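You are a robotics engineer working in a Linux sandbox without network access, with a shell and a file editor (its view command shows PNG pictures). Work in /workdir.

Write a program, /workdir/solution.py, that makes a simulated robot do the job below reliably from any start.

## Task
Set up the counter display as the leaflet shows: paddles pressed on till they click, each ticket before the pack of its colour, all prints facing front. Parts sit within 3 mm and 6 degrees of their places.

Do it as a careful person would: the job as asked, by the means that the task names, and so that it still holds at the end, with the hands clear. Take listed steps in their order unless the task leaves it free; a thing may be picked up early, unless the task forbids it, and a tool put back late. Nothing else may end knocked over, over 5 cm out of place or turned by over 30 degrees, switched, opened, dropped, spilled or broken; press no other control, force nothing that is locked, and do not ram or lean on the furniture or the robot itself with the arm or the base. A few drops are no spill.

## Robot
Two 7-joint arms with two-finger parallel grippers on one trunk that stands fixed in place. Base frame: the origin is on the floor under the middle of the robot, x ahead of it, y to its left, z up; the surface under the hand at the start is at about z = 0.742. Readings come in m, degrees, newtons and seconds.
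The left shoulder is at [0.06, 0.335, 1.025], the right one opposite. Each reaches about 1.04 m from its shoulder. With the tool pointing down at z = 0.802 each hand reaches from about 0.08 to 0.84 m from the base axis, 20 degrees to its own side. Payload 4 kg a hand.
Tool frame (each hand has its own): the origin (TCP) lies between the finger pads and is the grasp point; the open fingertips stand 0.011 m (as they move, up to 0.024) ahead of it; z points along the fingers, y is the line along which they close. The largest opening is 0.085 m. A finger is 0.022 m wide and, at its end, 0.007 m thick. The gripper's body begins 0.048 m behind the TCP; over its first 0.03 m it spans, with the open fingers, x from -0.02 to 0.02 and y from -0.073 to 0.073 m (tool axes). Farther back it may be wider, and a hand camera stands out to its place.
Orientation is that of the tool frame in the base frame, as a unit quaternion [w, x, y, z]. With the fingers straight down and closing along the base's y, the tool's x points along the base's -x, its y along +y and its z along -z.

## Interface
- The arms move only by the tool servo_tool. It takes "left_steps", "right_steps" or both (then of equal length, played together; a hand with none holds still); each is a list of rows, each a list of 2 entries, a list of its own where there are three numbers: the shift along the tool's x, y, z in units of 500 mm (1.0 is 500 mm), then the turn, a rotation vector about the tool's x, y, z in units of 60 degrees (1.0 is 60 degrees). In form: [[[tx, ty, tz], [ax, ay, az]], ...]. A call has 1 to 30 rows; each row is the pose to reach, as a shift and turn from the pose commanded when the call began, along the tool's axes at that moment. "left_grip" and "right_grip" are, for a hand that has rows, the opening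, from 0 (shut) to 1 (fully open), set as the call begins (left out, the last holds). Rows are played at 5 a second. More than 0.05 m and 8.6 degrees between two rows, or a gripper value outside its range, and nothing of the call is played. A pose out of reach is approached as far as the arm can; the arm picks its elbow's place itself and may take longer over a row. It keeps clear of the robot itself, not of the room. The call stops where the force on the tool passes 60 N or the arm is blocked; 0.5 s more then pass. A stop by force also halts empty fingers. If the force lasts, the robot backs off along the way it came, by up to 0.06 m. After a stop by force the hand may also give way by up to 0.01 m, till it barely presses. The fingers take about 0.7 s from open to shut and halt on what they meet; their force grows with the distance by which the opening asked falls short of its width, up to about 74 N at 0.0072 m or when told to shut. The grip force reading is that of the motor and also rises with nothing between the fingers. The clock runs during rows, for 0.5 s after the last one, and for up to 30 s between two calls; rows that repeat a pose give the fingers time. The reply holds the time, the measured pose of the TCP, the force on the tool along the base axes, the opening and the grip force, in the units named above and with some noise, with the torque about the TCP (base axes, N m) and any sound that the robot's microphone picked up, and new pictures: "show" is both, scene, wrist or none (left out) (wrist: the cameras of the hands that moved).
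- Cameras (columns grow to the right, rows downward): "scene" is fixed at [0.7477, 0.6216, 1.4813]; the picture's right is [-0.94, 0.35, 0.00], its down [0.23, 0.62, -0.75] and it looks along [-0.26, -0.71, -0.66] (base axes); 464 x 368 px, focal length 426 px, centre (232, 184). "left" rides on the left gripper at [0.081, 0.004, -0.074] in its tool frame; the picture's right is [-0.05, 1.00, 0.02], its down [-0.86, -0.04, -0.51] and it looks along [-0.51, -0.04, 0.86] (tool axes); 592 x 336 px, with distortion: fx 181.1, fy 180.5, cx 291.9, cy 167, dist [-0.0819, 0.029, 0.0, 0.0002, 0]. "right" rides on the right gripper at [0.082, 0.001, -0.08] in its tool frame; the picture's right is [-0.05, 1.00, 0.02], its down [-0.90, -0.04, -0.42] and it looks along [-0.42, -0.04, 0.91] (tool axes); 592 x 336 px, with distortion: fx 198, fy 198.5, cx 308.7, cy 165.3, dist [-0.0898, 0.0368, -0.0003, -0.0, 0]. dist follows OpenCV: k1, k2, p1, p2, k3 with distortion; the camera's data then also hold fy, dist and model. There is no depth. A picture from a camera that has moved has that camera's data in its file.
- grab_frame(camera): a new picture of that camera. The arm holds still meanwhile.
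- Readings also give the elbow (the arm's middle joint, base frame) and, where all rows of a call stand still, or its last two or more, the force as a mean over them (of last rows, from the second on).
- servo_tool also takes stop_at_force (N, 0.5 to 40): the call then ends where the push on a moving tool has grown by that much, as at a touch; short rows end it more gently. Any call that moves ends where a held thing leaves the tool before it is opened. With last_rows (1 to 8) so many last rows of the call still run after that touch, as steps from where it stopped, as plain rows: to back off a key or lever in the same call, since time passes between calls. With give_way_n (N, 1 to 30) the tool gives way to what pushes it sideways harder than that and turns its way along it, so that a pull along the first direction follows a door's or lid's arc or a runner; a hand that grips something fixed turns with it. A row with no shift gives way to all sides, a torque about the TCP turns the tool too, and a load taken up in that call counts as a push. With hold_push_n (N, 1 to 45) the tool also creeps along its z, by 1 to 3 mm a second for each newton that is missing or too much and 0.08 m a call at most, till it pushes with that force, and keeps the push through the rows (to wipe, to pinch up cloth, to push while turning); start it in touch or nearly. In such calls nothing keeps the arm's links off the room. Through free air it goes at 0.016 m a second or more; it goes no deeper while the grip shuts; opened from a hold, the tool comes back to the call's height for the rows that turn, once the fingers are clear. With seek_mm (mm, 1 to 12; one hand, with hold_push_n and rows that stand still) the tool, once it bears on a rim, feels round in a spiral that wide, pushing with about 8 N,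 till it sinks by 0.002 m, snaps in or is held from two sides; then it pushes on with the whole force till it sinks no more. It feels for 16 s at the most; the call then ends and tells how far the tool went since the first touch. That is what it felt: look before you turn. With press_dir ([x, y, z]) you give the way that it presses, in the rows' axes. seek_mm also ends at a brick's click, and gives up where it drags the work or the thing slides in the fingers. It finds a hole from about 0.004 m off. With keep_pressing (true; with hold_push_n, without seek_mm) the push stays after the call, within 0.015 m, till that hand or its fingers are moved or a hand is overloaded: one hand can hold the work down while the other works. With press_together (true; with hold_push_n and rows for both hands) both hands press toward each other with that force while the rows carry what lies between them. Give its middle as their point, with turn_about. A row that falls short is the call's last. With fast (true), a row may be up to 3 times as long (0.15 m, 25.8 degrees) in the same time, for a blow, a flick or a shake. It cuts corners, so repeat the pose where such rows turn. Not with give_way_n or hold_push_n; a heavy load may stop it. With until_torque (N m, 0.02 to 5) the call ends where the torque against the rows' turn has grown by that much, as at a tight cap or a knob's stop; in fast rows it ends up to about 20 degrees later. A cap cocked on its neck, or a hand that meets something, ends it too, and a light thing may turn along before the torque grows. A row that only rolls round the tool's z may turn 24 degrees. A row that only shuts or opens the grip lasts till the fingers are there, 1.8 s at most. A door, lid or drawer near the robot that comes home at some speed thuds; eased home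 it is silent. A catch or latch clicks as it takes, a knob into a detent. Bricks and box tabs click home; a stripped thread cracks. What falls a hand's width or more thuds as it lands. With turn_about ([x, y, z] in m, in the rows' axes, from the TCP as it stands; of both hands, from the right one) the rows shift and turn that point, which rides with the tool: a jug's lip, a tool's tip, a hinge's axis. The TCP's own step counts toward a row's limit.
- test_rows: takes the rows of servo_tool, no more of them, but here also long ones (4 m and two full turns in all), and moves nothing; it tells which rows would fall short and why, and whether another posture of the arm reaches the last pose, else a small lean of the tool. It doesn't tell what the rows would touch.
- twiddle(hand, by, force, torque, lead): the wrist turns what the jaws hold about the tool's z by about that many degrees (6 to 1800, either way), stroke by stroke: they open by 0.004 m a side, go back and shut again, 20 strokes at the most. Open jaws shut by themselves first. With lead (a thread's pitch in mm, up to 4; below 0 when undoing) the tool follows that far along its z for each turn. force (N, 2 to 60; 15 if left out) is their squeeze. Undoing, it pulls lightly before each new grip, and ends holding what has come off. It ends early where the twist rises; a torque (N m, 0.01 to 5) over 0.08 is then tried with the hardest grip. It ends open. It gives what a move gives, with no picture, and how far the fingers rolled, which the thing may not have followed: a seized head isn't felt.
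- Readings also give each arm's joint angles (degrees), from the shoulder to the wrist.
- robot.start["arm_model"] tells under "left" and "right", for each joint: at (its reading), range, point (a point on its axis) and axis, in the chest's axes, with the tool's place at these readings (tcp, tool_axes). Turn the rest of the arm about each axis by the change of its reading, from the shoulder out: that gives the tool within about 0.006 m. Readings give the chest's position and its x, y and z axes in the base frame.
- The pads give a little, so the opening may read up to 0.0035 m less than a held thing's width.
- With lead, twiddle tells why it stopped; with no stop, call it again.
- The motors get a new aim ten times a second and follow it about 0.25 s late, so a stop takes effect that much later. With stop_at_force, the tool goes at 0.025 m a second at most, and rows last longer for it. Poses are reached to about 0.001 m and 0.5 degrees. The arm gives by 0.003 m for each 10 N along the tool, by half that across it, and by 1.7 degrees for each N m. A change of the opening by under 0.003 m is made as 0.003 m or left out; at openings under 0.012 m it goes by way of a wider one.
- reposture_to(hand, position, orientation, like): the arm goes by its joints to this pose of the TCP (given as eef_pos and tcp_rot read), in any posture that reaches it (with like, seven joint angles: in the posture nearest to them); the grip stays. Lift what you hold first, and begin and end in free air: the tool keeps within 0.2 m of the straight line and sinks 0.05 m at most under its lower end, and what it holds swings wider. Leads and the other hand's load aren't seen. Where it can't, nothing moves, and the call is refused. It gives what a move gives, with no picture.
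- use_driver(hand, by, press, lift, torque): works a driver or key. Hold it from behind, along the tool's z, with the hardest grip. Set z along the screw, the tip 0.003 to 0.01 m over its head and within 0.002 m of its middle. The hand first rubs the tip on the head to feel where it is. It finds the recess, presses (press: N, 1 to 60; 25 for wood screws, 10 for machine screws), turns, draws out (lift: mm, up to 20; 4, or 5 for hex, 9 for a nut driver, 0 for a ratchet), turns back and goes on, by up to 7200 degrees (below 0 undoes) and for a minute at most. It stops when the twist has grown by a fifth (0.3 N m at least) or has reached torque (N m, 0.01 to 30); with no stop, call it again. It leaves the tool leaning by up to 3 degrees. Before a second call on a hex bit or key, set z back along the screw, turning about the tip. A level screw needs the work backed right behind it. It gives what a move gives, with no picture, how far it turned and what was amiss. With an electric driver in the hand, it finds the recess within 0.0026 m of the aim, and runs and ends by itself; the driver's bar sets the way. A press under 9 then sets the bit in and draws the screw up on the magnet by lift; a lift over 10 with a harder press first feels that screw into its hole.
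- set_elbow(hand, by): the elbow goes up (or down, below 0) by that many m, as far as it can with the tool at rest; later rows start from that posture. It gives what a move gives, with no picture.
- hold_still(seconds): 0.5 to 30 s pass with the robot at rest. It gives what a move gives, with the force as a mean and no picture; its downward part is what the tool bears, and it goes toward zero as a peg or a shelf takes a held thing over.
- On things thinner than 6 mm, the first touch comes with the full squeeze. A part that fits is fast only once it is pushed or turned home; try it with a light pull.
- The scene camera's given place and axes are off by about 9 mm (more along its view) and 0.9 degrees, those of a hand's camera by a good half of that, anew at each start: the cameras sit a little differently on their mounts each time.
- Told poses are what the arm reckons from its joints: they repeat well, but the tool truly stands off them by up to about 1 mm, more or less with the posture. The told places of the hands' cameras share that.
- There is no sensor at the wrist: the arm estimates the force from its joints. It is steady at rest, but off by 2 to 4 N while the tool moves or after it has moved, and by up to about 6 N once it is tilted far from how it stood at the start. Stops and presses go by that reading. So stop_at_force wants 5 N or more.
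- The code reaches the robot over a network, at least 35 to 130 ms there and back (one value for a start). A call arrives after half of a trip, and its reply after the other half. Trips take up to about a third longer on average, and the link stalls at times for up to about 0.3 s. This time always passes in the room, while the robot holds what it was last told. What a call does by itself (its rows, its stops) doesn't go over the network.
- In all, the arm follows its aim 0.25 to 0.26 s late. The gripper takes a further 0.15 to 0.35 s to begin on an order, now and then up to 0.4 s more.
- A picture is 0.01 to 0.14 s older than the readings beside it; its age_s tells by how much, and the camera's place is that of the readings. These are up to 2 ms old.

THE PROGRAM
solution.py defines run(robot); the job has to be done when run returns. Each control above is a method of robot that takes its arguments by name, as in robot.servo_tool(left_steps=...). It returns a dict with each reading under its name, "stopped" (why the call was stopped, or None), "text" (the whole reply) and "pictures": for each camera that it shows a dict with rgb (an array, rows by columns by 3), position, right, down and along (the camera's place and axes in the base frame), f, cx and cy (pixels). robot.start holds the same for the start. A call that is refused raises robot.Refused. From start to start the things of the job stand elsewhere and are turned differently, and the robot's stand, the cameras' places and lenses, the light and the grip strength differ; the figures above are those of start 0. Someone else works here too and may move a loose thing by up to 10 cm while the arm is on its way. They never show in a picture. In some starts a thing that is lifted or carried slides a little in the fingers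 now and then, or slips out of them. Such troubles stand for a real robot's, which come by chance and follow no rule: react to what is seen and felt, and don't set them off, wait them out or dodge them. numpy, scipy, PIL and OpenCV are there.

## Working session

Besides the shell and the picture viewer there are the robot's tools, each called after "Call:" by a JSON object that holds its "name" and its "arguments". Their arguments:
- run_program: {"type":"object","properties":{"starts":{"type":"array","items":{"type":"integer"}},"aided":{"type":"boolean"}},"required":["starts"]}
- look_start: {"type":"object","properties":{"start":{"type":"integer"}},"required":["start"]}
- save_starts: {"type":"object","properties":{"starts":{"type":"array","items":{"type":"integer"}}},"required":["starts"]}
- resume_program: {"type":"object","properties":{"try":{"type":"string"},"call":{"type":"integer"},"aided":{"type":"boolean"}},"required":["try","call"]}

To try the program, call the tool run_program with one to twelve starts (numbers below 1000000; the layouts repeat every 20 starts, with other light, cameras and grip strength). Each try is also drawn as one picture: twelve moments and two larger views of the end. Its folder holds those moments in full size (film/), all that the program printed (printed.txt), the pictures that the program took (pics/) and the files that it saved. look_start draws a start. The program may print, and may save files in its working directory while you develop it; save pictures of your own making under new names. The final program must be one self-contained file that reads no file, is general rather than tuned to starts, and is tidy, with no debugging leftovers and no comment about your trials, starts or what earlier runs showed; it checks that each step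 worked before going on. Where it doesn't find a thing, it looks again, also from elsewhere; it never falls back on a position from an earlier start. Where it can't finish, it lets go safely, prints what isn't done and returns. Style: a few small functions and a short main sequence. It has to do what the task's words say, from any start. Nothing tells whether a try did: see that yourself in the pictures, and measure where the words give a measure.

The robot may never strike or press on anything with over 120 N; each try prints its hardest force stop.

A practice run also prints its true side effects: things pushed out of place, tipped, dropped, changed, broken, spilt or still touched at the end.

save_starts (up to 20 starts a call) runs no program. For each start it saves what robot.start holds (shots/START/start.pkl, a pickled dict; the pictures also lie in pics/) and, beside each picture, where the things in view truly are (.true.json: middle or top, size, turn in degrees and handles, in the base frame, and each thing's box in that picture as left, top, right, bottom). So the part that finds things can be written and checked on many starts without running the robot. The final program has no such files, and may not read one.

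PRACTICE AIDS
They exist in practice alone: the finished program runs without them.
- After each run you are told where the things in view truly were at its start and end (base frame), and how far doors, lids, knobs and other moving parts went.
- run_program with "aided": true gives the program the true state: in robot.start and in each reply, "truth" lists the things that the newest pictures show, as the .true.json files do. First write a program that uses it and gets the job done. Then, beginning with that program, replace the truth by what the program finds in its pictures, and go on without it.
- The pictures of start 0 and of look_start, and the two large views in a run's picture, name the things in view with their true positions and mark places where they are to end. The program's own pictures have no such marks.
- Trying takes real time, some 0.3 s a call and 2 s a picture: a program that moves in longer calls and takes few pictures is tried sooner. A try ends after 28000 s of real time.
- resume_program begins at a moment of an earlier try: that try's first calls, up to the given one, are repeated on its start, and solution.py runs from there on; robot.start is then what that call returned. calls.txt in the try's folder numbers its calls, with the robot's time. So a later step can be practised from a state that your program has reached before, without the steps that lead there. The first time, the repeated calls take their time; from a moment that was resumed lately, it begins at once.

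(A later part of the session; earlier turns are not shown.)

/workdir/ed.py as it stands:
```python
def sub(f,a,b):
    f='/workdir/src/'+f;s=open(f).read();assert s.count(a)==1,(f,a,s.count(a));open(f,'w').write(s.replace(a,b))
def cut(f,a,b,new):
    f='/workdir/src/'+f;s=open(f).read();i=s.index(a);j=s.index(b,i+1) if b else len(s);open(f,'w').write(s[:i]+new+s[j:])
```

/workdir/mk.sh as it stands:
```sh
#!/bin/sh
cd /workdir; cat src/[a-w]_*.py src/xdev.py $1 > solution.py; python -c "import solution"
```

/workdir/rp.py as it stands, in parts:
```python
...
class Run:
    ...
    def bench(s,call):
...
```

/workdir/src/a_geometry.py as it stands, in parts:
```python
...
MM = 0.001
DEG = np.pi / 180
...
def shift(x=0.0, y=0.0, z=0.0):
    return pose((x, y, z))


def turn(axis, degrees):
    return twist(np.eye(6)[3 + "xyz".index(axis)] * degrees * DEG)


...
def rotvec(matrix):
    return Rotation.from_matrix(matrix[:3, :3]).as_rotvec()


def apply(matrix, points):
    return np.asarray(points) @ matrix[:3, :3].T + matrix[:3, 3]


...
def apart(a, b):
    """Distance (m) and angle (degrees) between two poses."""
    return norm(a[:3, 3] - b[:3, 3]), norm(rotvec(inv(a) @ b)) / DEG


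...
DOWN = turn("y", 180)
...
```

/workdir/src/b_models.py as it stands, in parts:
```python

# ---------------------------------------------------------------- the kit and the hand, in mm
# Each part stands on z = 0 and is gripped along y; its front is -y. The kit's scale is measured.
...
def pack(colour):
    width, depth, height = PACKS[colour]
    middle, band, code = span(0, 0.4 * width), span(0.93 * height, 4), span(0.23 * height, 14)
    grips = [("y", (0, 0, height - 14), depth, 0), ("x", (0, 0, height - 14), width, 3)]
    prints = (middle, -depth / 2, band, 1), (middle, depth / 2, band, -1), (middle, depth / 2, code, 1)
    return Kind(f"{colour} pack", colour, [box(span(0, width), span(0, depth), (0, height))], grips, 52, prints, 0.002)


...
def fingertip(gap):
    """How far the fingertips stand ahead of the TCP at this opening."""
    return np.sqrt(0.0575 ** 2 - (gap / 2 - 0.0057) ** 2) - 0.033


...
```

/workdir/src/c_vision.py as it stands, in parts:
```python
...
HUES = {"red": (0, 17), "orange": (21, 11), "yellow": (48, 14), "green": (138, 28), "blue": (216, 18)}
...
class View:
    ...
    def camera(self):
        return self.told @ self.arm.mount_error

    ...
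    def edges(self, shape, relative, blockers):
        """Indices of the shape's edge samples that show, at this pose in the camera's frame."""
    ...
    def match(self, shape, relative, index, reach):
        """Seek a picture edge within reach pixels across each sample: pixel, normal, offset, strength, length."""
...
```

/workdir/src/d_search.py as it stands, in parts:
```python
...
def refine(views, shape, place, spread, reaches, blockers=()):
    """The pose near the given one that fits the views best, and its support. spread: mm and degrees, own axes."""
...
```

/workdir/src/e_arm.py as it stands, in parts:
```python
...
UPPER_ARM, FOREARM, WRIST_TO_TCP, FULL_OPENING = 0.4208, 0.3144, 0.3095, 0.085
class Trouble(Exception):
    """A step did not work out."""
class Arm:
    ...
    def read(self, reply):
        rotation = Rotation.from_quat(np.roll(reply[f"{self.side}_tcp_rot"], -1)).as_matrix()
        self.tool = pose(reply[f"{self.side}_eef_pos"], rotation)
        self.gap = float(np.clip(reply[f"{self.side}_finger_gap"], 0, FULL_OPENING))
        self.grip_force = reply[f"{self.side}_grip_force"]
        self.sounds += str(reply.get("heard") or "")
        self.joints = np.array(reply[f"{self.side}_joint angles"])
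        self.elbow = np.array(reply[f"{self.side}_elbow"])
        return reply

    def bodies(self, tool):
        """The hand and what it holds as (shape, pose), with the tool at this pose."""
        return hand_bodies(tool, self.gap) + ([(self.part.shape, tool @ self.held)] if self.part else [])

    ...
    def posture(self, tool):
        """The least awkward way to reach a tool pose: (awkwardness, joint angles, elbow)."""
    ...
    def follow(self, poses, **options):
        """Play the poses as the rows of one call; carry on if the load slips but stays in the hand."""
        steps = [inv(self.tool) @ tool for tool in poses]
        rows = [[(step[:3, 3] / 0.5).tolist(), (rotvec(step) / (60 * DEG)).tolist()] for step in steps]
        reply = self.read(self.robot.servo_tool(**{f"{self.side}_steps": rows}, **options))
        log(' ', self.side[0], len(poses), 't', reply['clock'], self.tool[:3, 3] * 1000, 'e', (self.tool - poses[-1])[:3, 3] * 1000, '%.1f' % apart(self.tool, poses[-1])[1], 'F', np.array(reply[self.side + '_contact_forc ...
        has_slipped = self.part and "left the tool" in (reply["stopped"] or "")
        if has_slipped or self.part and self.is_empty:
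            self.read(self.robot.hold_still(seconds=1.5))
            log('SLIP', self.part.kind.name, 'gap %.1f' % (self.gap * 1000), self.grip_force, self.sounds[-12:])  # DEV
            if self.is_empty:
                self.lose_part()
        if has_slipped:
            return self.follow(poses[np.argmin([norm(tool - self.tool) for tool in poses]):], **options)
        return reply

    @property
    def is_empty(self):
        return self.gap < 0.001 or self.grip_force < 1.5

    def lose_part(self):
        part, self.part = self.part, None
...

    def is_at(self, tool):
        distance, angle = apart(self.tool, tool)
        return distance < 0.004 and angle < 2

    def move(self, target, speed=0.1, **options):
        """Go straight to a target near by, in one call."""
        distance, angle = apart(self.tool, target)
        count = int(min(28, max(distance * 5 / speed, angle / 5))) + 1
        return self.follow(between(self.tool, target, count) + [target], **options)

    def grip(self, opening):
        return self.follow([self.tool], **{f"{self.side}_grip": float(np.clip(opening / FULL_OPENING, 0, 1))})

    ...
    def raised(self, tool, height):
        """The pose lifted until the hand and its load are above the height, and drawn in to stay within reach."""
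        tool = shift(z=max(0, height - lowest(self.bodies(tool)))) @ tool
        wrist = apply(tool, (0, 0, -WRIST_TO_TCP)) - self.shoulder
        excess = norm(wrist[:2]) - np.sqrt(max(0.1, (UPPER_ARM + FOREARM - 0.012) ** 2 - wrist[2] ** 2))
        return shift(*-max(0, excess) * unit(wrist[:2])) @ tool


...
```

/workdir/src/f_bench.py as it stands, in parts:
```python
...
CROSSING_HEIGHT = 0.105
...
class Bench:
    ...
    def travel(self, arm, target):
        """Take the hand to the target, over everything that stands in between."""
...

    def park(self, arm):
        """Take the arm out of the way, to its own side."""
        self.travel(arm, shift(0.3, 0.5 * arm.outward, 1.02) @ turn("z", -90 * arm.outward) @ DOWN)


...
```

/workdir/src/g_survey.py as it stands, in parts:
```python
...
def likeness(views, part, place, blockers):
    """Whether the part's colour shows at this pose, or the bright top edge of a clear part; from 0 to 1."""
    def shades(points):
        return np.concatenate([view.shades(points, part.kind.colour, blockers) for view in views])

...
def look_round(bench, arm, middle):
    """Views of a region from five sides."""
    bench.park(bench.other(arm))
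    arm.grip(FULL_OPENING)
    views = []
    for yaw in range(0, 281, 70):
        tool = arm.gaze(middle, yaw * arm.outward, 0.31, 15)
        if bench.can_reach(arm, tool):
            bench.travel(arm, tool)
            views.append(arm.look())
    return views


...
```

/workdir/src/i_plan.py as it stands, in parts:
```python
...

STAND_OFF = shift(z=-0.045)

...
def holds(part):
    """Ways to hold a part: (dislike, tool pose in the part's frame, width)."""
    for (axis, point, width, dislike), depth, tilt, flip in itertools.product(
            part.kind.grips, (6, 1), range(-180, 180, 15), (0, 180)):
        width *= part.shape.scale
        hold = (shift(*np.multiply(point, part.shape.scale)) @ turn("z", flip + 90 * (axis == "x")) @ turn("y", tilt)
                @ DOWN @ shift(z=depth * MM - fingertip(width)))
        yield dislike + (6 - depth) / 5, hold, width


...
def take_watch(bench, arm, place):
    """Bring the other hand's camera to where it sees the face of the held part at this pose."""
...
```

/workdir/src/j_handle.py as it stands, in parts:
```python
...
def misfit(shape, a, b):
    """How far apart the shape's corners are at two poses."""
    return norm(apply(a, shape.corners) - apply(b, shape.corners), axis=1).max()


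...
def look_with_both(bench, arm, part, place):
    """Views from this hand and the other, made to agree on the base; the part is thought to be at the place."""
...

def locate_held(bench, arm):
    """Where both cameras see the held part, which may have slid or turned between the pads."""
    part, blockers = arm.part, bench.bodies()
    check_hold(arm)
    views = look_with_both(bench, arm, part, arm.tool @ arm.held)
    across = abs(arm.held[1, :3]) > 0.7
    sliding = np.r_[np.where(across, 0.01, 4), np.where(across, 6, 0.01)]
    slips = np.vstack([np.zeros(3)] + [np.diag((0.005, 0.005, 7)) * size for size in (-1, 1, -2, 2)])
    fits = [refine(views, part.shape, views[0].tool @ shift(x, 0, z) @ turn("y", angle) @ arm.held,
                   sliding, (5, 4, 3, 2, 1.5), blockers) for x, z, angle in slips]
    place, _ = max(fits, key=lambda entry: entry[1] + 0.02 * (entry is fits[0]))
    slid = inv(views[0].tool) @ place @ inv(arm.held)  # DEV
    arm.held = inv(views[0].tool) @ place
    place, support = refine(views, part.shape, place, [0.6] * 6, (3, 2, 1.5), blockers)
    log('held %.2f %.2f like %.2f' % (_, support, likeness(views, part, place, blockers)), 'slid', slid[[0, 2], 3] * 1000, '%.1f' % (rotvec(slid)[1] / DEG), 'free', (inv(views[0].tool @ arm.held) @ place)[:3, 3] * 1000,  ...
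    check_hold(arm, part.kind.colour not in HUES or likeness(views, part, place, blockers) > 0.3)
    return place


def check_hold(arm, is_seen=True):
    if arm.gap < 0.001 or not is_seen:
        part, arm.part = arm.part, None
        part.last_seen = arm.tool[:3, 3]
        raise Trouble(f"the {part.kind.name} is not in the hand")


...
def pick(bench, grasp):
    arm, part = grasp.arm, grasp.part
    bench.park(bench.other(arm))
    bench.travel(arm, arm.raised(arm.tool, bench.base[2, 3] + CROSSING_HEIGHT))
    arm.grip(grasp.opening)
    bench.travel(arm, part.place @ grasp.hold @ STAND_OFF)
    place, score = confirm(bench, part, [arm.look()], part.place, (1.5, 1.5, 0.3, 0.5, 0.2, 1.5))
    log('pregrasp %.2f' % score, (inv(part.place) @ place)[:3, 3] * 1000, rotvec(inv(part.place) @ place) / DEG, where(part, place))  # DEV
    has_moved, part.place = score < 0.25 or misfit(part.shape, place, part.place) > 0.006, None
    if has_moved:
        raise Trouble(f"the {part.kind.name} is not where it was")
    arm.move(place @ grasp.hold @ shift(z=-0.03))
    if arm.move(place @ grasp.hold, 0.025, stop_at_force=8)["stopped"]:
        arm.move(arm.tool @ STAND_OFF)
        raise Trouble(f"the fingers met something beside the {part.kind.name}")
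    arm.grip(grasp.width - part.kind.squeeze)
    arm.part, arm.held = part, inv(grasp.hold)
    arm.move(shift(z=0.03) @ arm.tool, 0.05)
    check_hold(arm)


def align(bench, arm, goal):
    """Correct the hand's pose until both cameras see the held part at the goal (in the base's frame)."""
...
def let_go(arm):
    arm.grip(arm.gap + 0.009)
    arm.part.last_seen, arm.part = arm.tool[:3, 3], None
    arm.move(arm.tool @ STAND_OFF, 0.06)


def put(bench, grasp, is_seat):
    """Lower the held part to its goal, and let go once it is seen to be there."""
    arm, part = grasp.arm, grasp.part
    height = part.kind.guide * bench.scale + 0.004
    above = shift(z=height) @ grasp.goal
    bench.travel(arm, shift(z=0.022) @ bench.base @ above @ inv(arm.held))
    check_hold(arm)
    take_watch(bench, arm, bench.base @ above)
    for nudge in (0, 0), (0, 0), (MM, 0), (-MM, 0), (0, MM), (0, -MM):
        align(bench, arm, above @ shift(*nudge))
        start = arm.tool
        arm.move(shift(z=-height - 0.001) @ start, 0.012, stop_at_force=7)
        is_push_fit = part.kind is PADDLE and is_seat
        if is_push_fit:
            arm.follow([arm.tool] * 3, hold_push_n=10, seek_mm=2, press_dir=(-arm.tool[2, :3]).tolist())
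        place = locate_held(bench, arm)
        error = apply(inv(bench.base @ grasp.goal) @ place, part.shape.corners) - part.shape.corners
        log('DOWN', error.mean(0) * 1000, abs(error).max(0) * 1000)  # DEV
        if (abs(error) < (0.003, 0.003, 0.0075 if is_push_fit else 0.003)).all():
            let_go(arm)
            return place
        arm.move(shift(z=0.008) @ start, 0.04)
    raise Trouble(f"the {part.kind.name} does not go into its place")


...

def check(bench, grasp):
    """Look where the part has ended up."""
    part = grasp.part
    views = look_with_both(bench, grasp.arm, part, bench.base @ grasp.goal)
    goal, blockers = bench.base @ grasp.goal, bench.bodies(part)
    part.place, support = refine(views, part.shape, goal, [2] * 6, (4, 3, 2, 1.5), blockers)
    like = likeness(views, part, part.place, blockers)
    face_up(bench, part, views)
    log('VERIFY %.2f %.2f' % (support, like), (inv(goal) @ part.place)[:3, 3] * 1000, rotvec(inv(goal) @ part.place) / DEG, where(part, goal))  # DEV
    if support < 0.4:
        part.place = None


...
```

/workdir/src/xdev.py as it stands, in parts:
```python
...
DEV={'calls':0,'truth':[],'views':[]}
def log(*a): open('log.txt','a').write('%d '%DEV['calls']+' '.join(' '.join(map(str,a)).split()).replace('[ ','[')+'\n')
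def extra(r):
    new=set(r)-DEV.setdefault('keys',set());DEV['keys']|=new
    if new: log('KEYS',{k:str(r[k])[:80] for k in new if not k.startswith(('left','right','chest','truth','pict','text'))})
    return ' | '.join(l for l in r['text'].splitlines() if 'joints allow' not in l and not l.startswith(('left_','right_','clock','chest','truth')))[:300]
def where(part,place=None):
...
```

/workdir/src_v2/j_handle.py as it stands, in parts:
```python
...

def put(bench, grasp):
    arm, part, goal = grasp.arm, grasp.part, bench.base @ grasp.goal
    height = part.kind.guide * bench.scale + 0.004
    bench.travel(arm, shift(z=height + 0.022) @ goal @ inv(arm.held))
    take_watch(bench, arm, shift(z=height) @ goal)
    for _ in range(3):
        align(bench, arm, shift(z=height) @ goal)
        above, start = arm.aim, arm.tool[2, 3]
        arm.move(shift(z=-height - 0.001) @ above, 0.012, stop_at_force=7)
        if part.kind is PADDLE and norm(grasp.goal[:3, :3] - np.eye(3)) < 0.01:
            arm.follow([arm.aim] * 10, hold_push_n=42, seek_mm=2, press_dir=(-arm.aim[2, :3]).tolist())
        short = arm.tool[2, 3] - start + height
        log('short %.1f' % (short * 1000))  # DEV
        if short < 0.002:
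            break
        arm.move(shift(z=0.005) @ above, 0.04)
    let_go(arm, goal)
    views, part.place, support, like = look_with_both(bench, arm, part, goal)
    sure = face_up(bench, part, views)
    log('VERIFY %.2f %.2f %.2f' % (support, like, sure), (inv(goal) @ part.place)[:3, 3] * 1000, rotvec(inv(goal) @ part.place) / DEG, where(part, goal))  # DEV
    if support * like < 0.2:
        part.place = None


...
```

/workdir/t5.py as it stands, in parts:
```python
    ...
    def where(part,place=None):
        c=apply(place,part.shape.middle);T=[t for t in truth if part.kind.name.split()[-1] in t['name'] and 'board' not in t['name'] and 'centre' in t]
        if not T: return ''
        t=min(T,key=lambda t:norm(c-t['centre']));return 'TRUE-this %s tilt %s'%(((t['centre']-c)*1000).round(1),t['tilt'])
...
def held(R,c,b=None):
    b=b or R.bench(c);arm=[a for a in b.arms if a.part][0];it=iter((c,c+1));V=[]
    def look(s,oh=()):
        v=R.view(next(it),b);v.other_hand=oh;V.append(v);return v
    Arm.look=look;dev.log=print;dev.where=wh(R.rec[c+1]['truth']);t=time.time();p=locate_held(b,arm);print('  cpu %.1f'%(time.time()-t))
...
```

```bash
cd /workdir && for s in 5 9 0; do echo; echo START $s; grep ' G ' runs/012_start$s/log.txt | cut -d' ' -f3- | sed 's/^sq //; s/^\([a-z]\)/@\1/' | tr '\n@' ';\n'; done
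```

```text
START 5

tea light pack 38.0;0.6: 0.0/2.8>2 up11;0.9: 0.0/1.0>1 up11;1.2: 0.4/3.7>3 up12;1.5: 0.4/5.4>5 up11;1.8: 0.7/6.3>6;2.1: 1.7/0.2>0 crack;
night bulb pack 45.6;0.6: 0.1/0.9>1 up12;0.9: 0.4/3.1>3 up12;1.2: 0.4/1.9>1 up13;1.5: 0.7/3.7>4 up12;1.8: 0.7/4.8>5;2.1: 0.7/6.2>6;2.4: 0.7/6.7>6;2.8: 1.7/10.5>11;3.2: 1.7/8.6>9;3.6: 2.0/0.1>0 crack;
cell pack 19.0;0.6: -0.1/2.8>3 up12;0.9: 0.2/5.6>6 up12;1.2: 0.2/6.7>8 up11;1.5: 0.2/18.8>19 up12;1.8: 0.2/19.0>19;2.1: 0.2/18.9>18;2.4: 0.2/15.1>15;2.8: 0.2/19.2>20;3.2: 0.2/25.5>26;3.6: 0.2/27.2>32;4.0: 0.2/33.1>33;5.0: 0.2/41.4>40;6.0: 0.2/55.1>55;
START 9

tea light pack 37.0;0.6: -0.2/1.9>1 up11;0.9: 0.3/1.5>2 up12;1.2: 0.3/2.4>2 up12;1.5: 0.3/2.8>3 up12;1.8: 0.3/5.1>6;2.1: 0.3/5.7>6;2.4: 0.3/5.9>6;2.8: 0.5/7.3>7;3.2: 0.5/8.0>7;3.6: 0.5/9.7>9;4.0: 0.5/11.2>11;5.0: 0.5/13.2>13;6.0: 0.5/15.6>16;
night bulb pack 44.4;0.6: 0.0/1.1>1 up11;0.9: 0.5/1.3>2 up12;1.2: 0.5/1.5>2 up13;1.5: 0.5/1.7>2 up11;1.8: 0.5/3.9>4;2.1: 0.5/4.9>5;2.4: 0.5/5.0>5;2.8: 0.5/6.2>6;3.2: 0.7/6.8>7;3.6: 0.7/8.4>8;4.0: 0.7/9.7>9;5.0: 0.7/12.0>12;6.0: 0.7/13.0>13;
cell pack 18.5;0.6: 0.0/1.2>1 up12;0.9: 0.0/1.9>1 up11;1.2: 0.0/2.5>2 up12;1.5: 0.0/2.7>2 up12;1.8: 0.0/3.9>4;2.1: 0.0/3.8>4;2.4: 0.0/4.6>4;2.8: 0.0/5.8>6;3.2: 0.0/5.8>6;3.6: 0.0/20.7>21;4.0: 0.0/21.1>21;5.0: 0.0/20.5>20;6.0: 0.0/20.6>21;
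START 0

tea light pack 38.2;0.6: 0.6/2.0>3 up12;0.9: 0.3/2.3>1 up12;1.2: 0.6/4.2>5 up12;1.5: 0.6/6.3>6 up11;1.8: 0.6/6.5>7;2.1: 1.0/7.1>7;2.4: 2.2/0.1>0 crack;
night bulb pack 45.8;0.6: 0.2/1.9>2 up12;0.9: 0.2/1.1>0 up11;1.2: 0.7/3.1>3 up11;1.5: 1.9/7.8>8 up11;1.8: 0.9/0.9>1;2.1: 1.4/3.2>3;2.4: 1.9/5.0>5;2.8: 1.9/6.0>6;3.2: 1.9/6.9>7;3.6: -6.6/0.0>1 crack;
cell pack 19.1;0.6: -0.1/6.5>6 up11;0.9: -0.1/6.9>7 up11;1.2: -0.1/7.0>7 up11;1.5: -0.1/19.3>20 up12;1.8: -0.1/19.7>20;2.1: -0.1/19.3>19;2.4: -0.1/15.0>15;2.8: -0.1/20.9>21;3.2: -0.1/26.6>27;3.6: -0.1/27.8>28;4.0: -0.1/28.1>28;5.0: -0.1/35.9>36;6.0: -0.1/44.2>44;
```

```bash
cd /workdir
rm src/x5.py; python - <<'E'
from ed import *
sub('b_models.py','52, prints, 0.002)','52, prints, 0.001)')
sub('e_arm.py','''        self.grip_force = reply[f"{self.side}_grip_force"]
''','')
cut('e_arm.py','        has_slipped = self.part','    def is_at(','''        has_slipped = self.part and "left the tool" in (reply["stopped"] or "")
        if has_slipped or self.part and self.gap < MM:
            self.part.last_seen = self.tool[:3, 3]
            self.read(self.robot.hold_still(seconds=1.5))
            log('SLIP', self.part.kind.name, 'gap %.1f' % (self.gap * 1000), self.sounds[-12:])  # DEV
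            if self.gap < MM:
                self.lose_part()
            return self.follow(poses[np.argmin([norm(tool - self.tool) for tool in poses]):], **options)
        return reply

    def lose_part(self):
        part, self.part = self.part, None
        raise Trouble(f"the {part.kind.name} is not in the hand")

''')
sub('f_bench.py','''    def park(self, arm):
        """Take the arm out of the way, to its own side."""
        self.travel(arm, shift(0.3, 0.5 * arm.outward, 1.02) @ turn("z", -90 * arm.outward) @ DOWN)
''','''    def open_hand(self, arm, opening=FULL_OPENING):
        """Set the opening of an empty hand, clear above everything."""
        if abs(arm.gap - opening) > MM:
            self.travel(arm, arm.raised(arm.tool, self.base[2, 3] + CROSSING_HEIGHT))
            arm.grip(opening)

    def park(self, arm):
        """Take the empty hand out of the way, to its own side."""
        self.travel(arm, shift(0.3, 0.5 * arm.outward, 1.02) @ turn("z", -90 * arm.outward) @ DOWN)
        self.open_hand(arm)
''')
s=open('src/g_survey.py').read().replace('arm.grip(FULL_OPENING)','bench.open_hand(arm)');open('src/g_survey.py','w').write(s)
sub('i_plan.py','(6, 1), range','(15, 10, 5, 1), range')
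sub('i_plan.py','(6 - depth) / 5','(15 - depth) / 7')
sub('i_plan.py','z=-0.045','z=-0.055')
sub('j_handle.py','''    bench.travel(arm, arm.raised(arm.tool, bench.base[2, 3] + CROSSING_HEIGHT))
    arm.grip(grasp.opening)
''','''    bench.open_hand(arm, grasp.opening)
''')
sub('j_handle.py','shift(z=-0.03))','shift(z=-0.038))')
cut('j_handle.py','def locate_held','# ------------','''def agreement(views, part, place, blockers):
    """How well the views bear out the part's outline and colour at this pose; short edges count nearly as long ones."""
    shape, total, weights = part.shape, 0, 0.1
    for view in views:
        relative = inv(view.camera) @ place
        index = view.edges(shape, relative, blockers)
        _, _, offset, strength, length = view.match(shape, relative, index, 1.5)
        good = (abs(offset) < 1) * np.minimum(strength / 25, 1)
        if part.kind.colour in HUES:
            inside = shape.points[index] + np.clip(shape.middle - shape.points[index], -2 * MM, 2 * MM)
            good *= np.clip(0.2 + 1.6 * np.nan_to_num(view.shades(apply(place, inside), part.kind.colour)), 0, 1)
        way = abs(shape.tangents[index]).argmax(1)
        weight = length / (np.bincount(way, length, 3)[way] + 15) ** 0.75
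        total, weights = total + weight @ good, weights + weight.sum()
    return total / weights


def locate_held(bench, arm):
    """Where both cameras see the held part, which may have slid or turned between the pads."""
    part, blockers, fits = arm.part, bench.bodies(), []
    views = look_with_both(bench, arm, part, arm.tool @ arm.held)
    tool, across = views[0].tool, abs(arm.held[1, :3]) > 0.7
    sliding = np.r_[np.where(across, 0.01, 4), np.where(across, 6, 0.01)]
    for x, z, angle in np.unique([slip * size for slip in np.diag((0.005, 0.005, 7)) for size in range(-3, 4)], axis=0):
        start = tool @ shift(x, 0, z) @ turn("y", angle) @ arm.held
        slid, _ = refine(views, part.shape, start, sliding, (5, 4, 3, 2), blockers)
        place, _ = refine(views, part.shape, slid, [0.6] * 6, (3, 2, 1.5), blockers)
        unmoved = misfit(part.shape, slid, tool @ arm.held) < 0.003
        fits.append((agreement(views, part, place, blockers) + 0.06 * unmoved, slid, place))
    _, slid, place = max(fits, key=lambda entry: entry[0])
    d = inv(tool) @ slid @ inv(arm.held)  # DEV
    log('held %.2f like %.2f' % (_, likeness(views, part, place, blockers)), 'slid', d[[0, 2], 3] * 1000, '%.1f' % (rotvec(d)[1] / DEG), where(part, place))  # DEV
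    arm.held = inv(tool) @ slid
    if part.kind.colour in HUES and likeness(views, part, place, blockers) < 0.5:
        arm.lose_part()
    return place


''')
s=open('src/j_handle.py').read().replace('    check_hold(arm)\n','');open('src/j_handle.py','w').write(s)
cut('j_handle.py','def put(','def check(','''def lower(arm, depth):
    """Take the held part straight down; a rigid one that lands on a rim feels round for the way in."""
    bottom = shift(z=-depth) @ arm.tool
    arm.move(bottom, 0.012, stop_at_force=7)
    if arm.tool[2, 3] - bottom[2, 3] > 0.006 and arm.part.kind.squeeze > MM:
        arm.follow([arm.tool] * 3, hold_push_n=8, seek_mm=2, press_dir=(-arm.tool[2, :3]).tolist())


def put(bench, grasp):
    """Lower the held part to its goal, and let go once it is seen to be there."""
    arm, part = grasp.arm, grasp.part
    height = part.kind.guide * bench.scale + 0.004
    above = shift(z=height) @ grasp.goal
    bench.travel(arm, shift(z=0.028) @ bench.base @ above @ inv(arm.held))
    take_watch(bench, arm, bench.base @ above)
    for nudge in [(0, 0), (0, 0), (-MM, 0), (MM, 0), (0, MM), (0, -MM)] * 2:
        align(bench, arm, above @ shift(*nudge))
        start = arm.tool
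        lower(arm, height + MM)
        place = locate_held(bench, arm)
        error = apply(inv(bench.base @ grasp.goal) @ place, part.shape.corners) - part.shape.corners
        log('DOWN', error.mean(0) * 1000, abs(error).max(0) * 1000)  # DEV
        if (abs(error) < (0.0035, 0.0035, 0.0055)).all():
            return let_go(arm)
        arm.move(shift(z=0.006) @ start, 0.04)
    raise Trouble(f"the {part.kind.name} does not go into its place")


def press_home(bench, arm, seat):
    """Press a paddle's foot down on its stud with the shut fingertips until it clicks."""
    foot = bench.base @ seat @ shift(0, 19 * bench.scale, 12 * bench.scale)
    tool = min((foot @ turn("z", yaw) @ DOWN @ shift(z=-fingertip(0)) for yaw in (0, 180)),
               key=lambda tool: arm.posture(tool)[0] + apart(tool, arm.tool)[1] / 90)
    bench.open_hand(arm, 0)
    bench.travel(arm, shift(z=0.012) @ tool)
    arm.move(tool, 0.012, stop_at_force=7)
    for force in (18, 32, 45):
        if not has_clicked(arm):
            arm.follow([arm.tool] * 10, hold_push_n=force)
    arm.move(shift(z=0.07) @ arm.tool, 0.06)


def has_clicked(arm):
    return "snap" in arm.sounds or "click" in arm.sounds


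''')
sub('j_handle.py','''            put(bench, grasp, is_seat)''','''            put(bench, grasp)''')
sub('j_handle.py','''    arm.part, arm.held = part, inv(grasp.hold)''','''    arm.part, arm.held, arm.sounds = part, inv(grasp.hold), ""''')
E
./mk.sh; OMP_NUM_THREADS=1 python t5.py 010_start2 603 610 010_start9 494 501 | grep -v -E 'regis|base'; ./lg.sh 010_start5 261 266 | head -3
```

```text
held 0.85 like 1.00 slid [-0.51 -0.64] -0.9 TRUE-this [ 0.   0.6 -1.7] tilt 0
  cpu 1.0
held 0.77 like 1.00 slid [ -0.3  -11.16] 0.2 TRUE-this [0.1 1.  0.7] tilt 0
  cpu 1.0
held 0.95 like 0.90 slid [0.36 1.31] -0.4 TRUE-this [0.3 0.2 0.4] tilt 1
  cpu 1.3
held 1.00 like 0.69 slid [-1.05  0.51] 0.3 TRUE-this [1.1 0.5 1.4] tilt 1
  cpu 1.2
261 KEYS {'heard': 'snap'}
261 l 15 t 435.8 [582.7 -31.2 778.5] e [0.5 -0.2 1.1] 0.3 F [-13.7 10.5 43.5] gap 0.0 60.7 heard: snap
262 l 7 t 437.7 [581.6 -30.8 808.9] e [-0.6 0.2 -28.5] 0.3 F [-0.7 -0.3 -1.2] gap 0.0 56.5
```

```bash
cd /workdir && python - <<'E'
from ed import *
sub('xdev.py','''            return r
        return f''','''            if 'hold_push_n' in k: open('push.txt','a').write(r['text'].split('truth')[0]+'\\n\\n')
            return r
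        return f''')
sub('xdev.py','''    new=set(r)-DEV.setdefault('keys',set());DEV['keys']|=new
    if new: log('KEYS',{k:str(r[k])[:80] for k in new if not k.startswith(('left','right','chest','truth','pict','text'))})
''','')
E
./mk.sh
```

```text
(no output)
```

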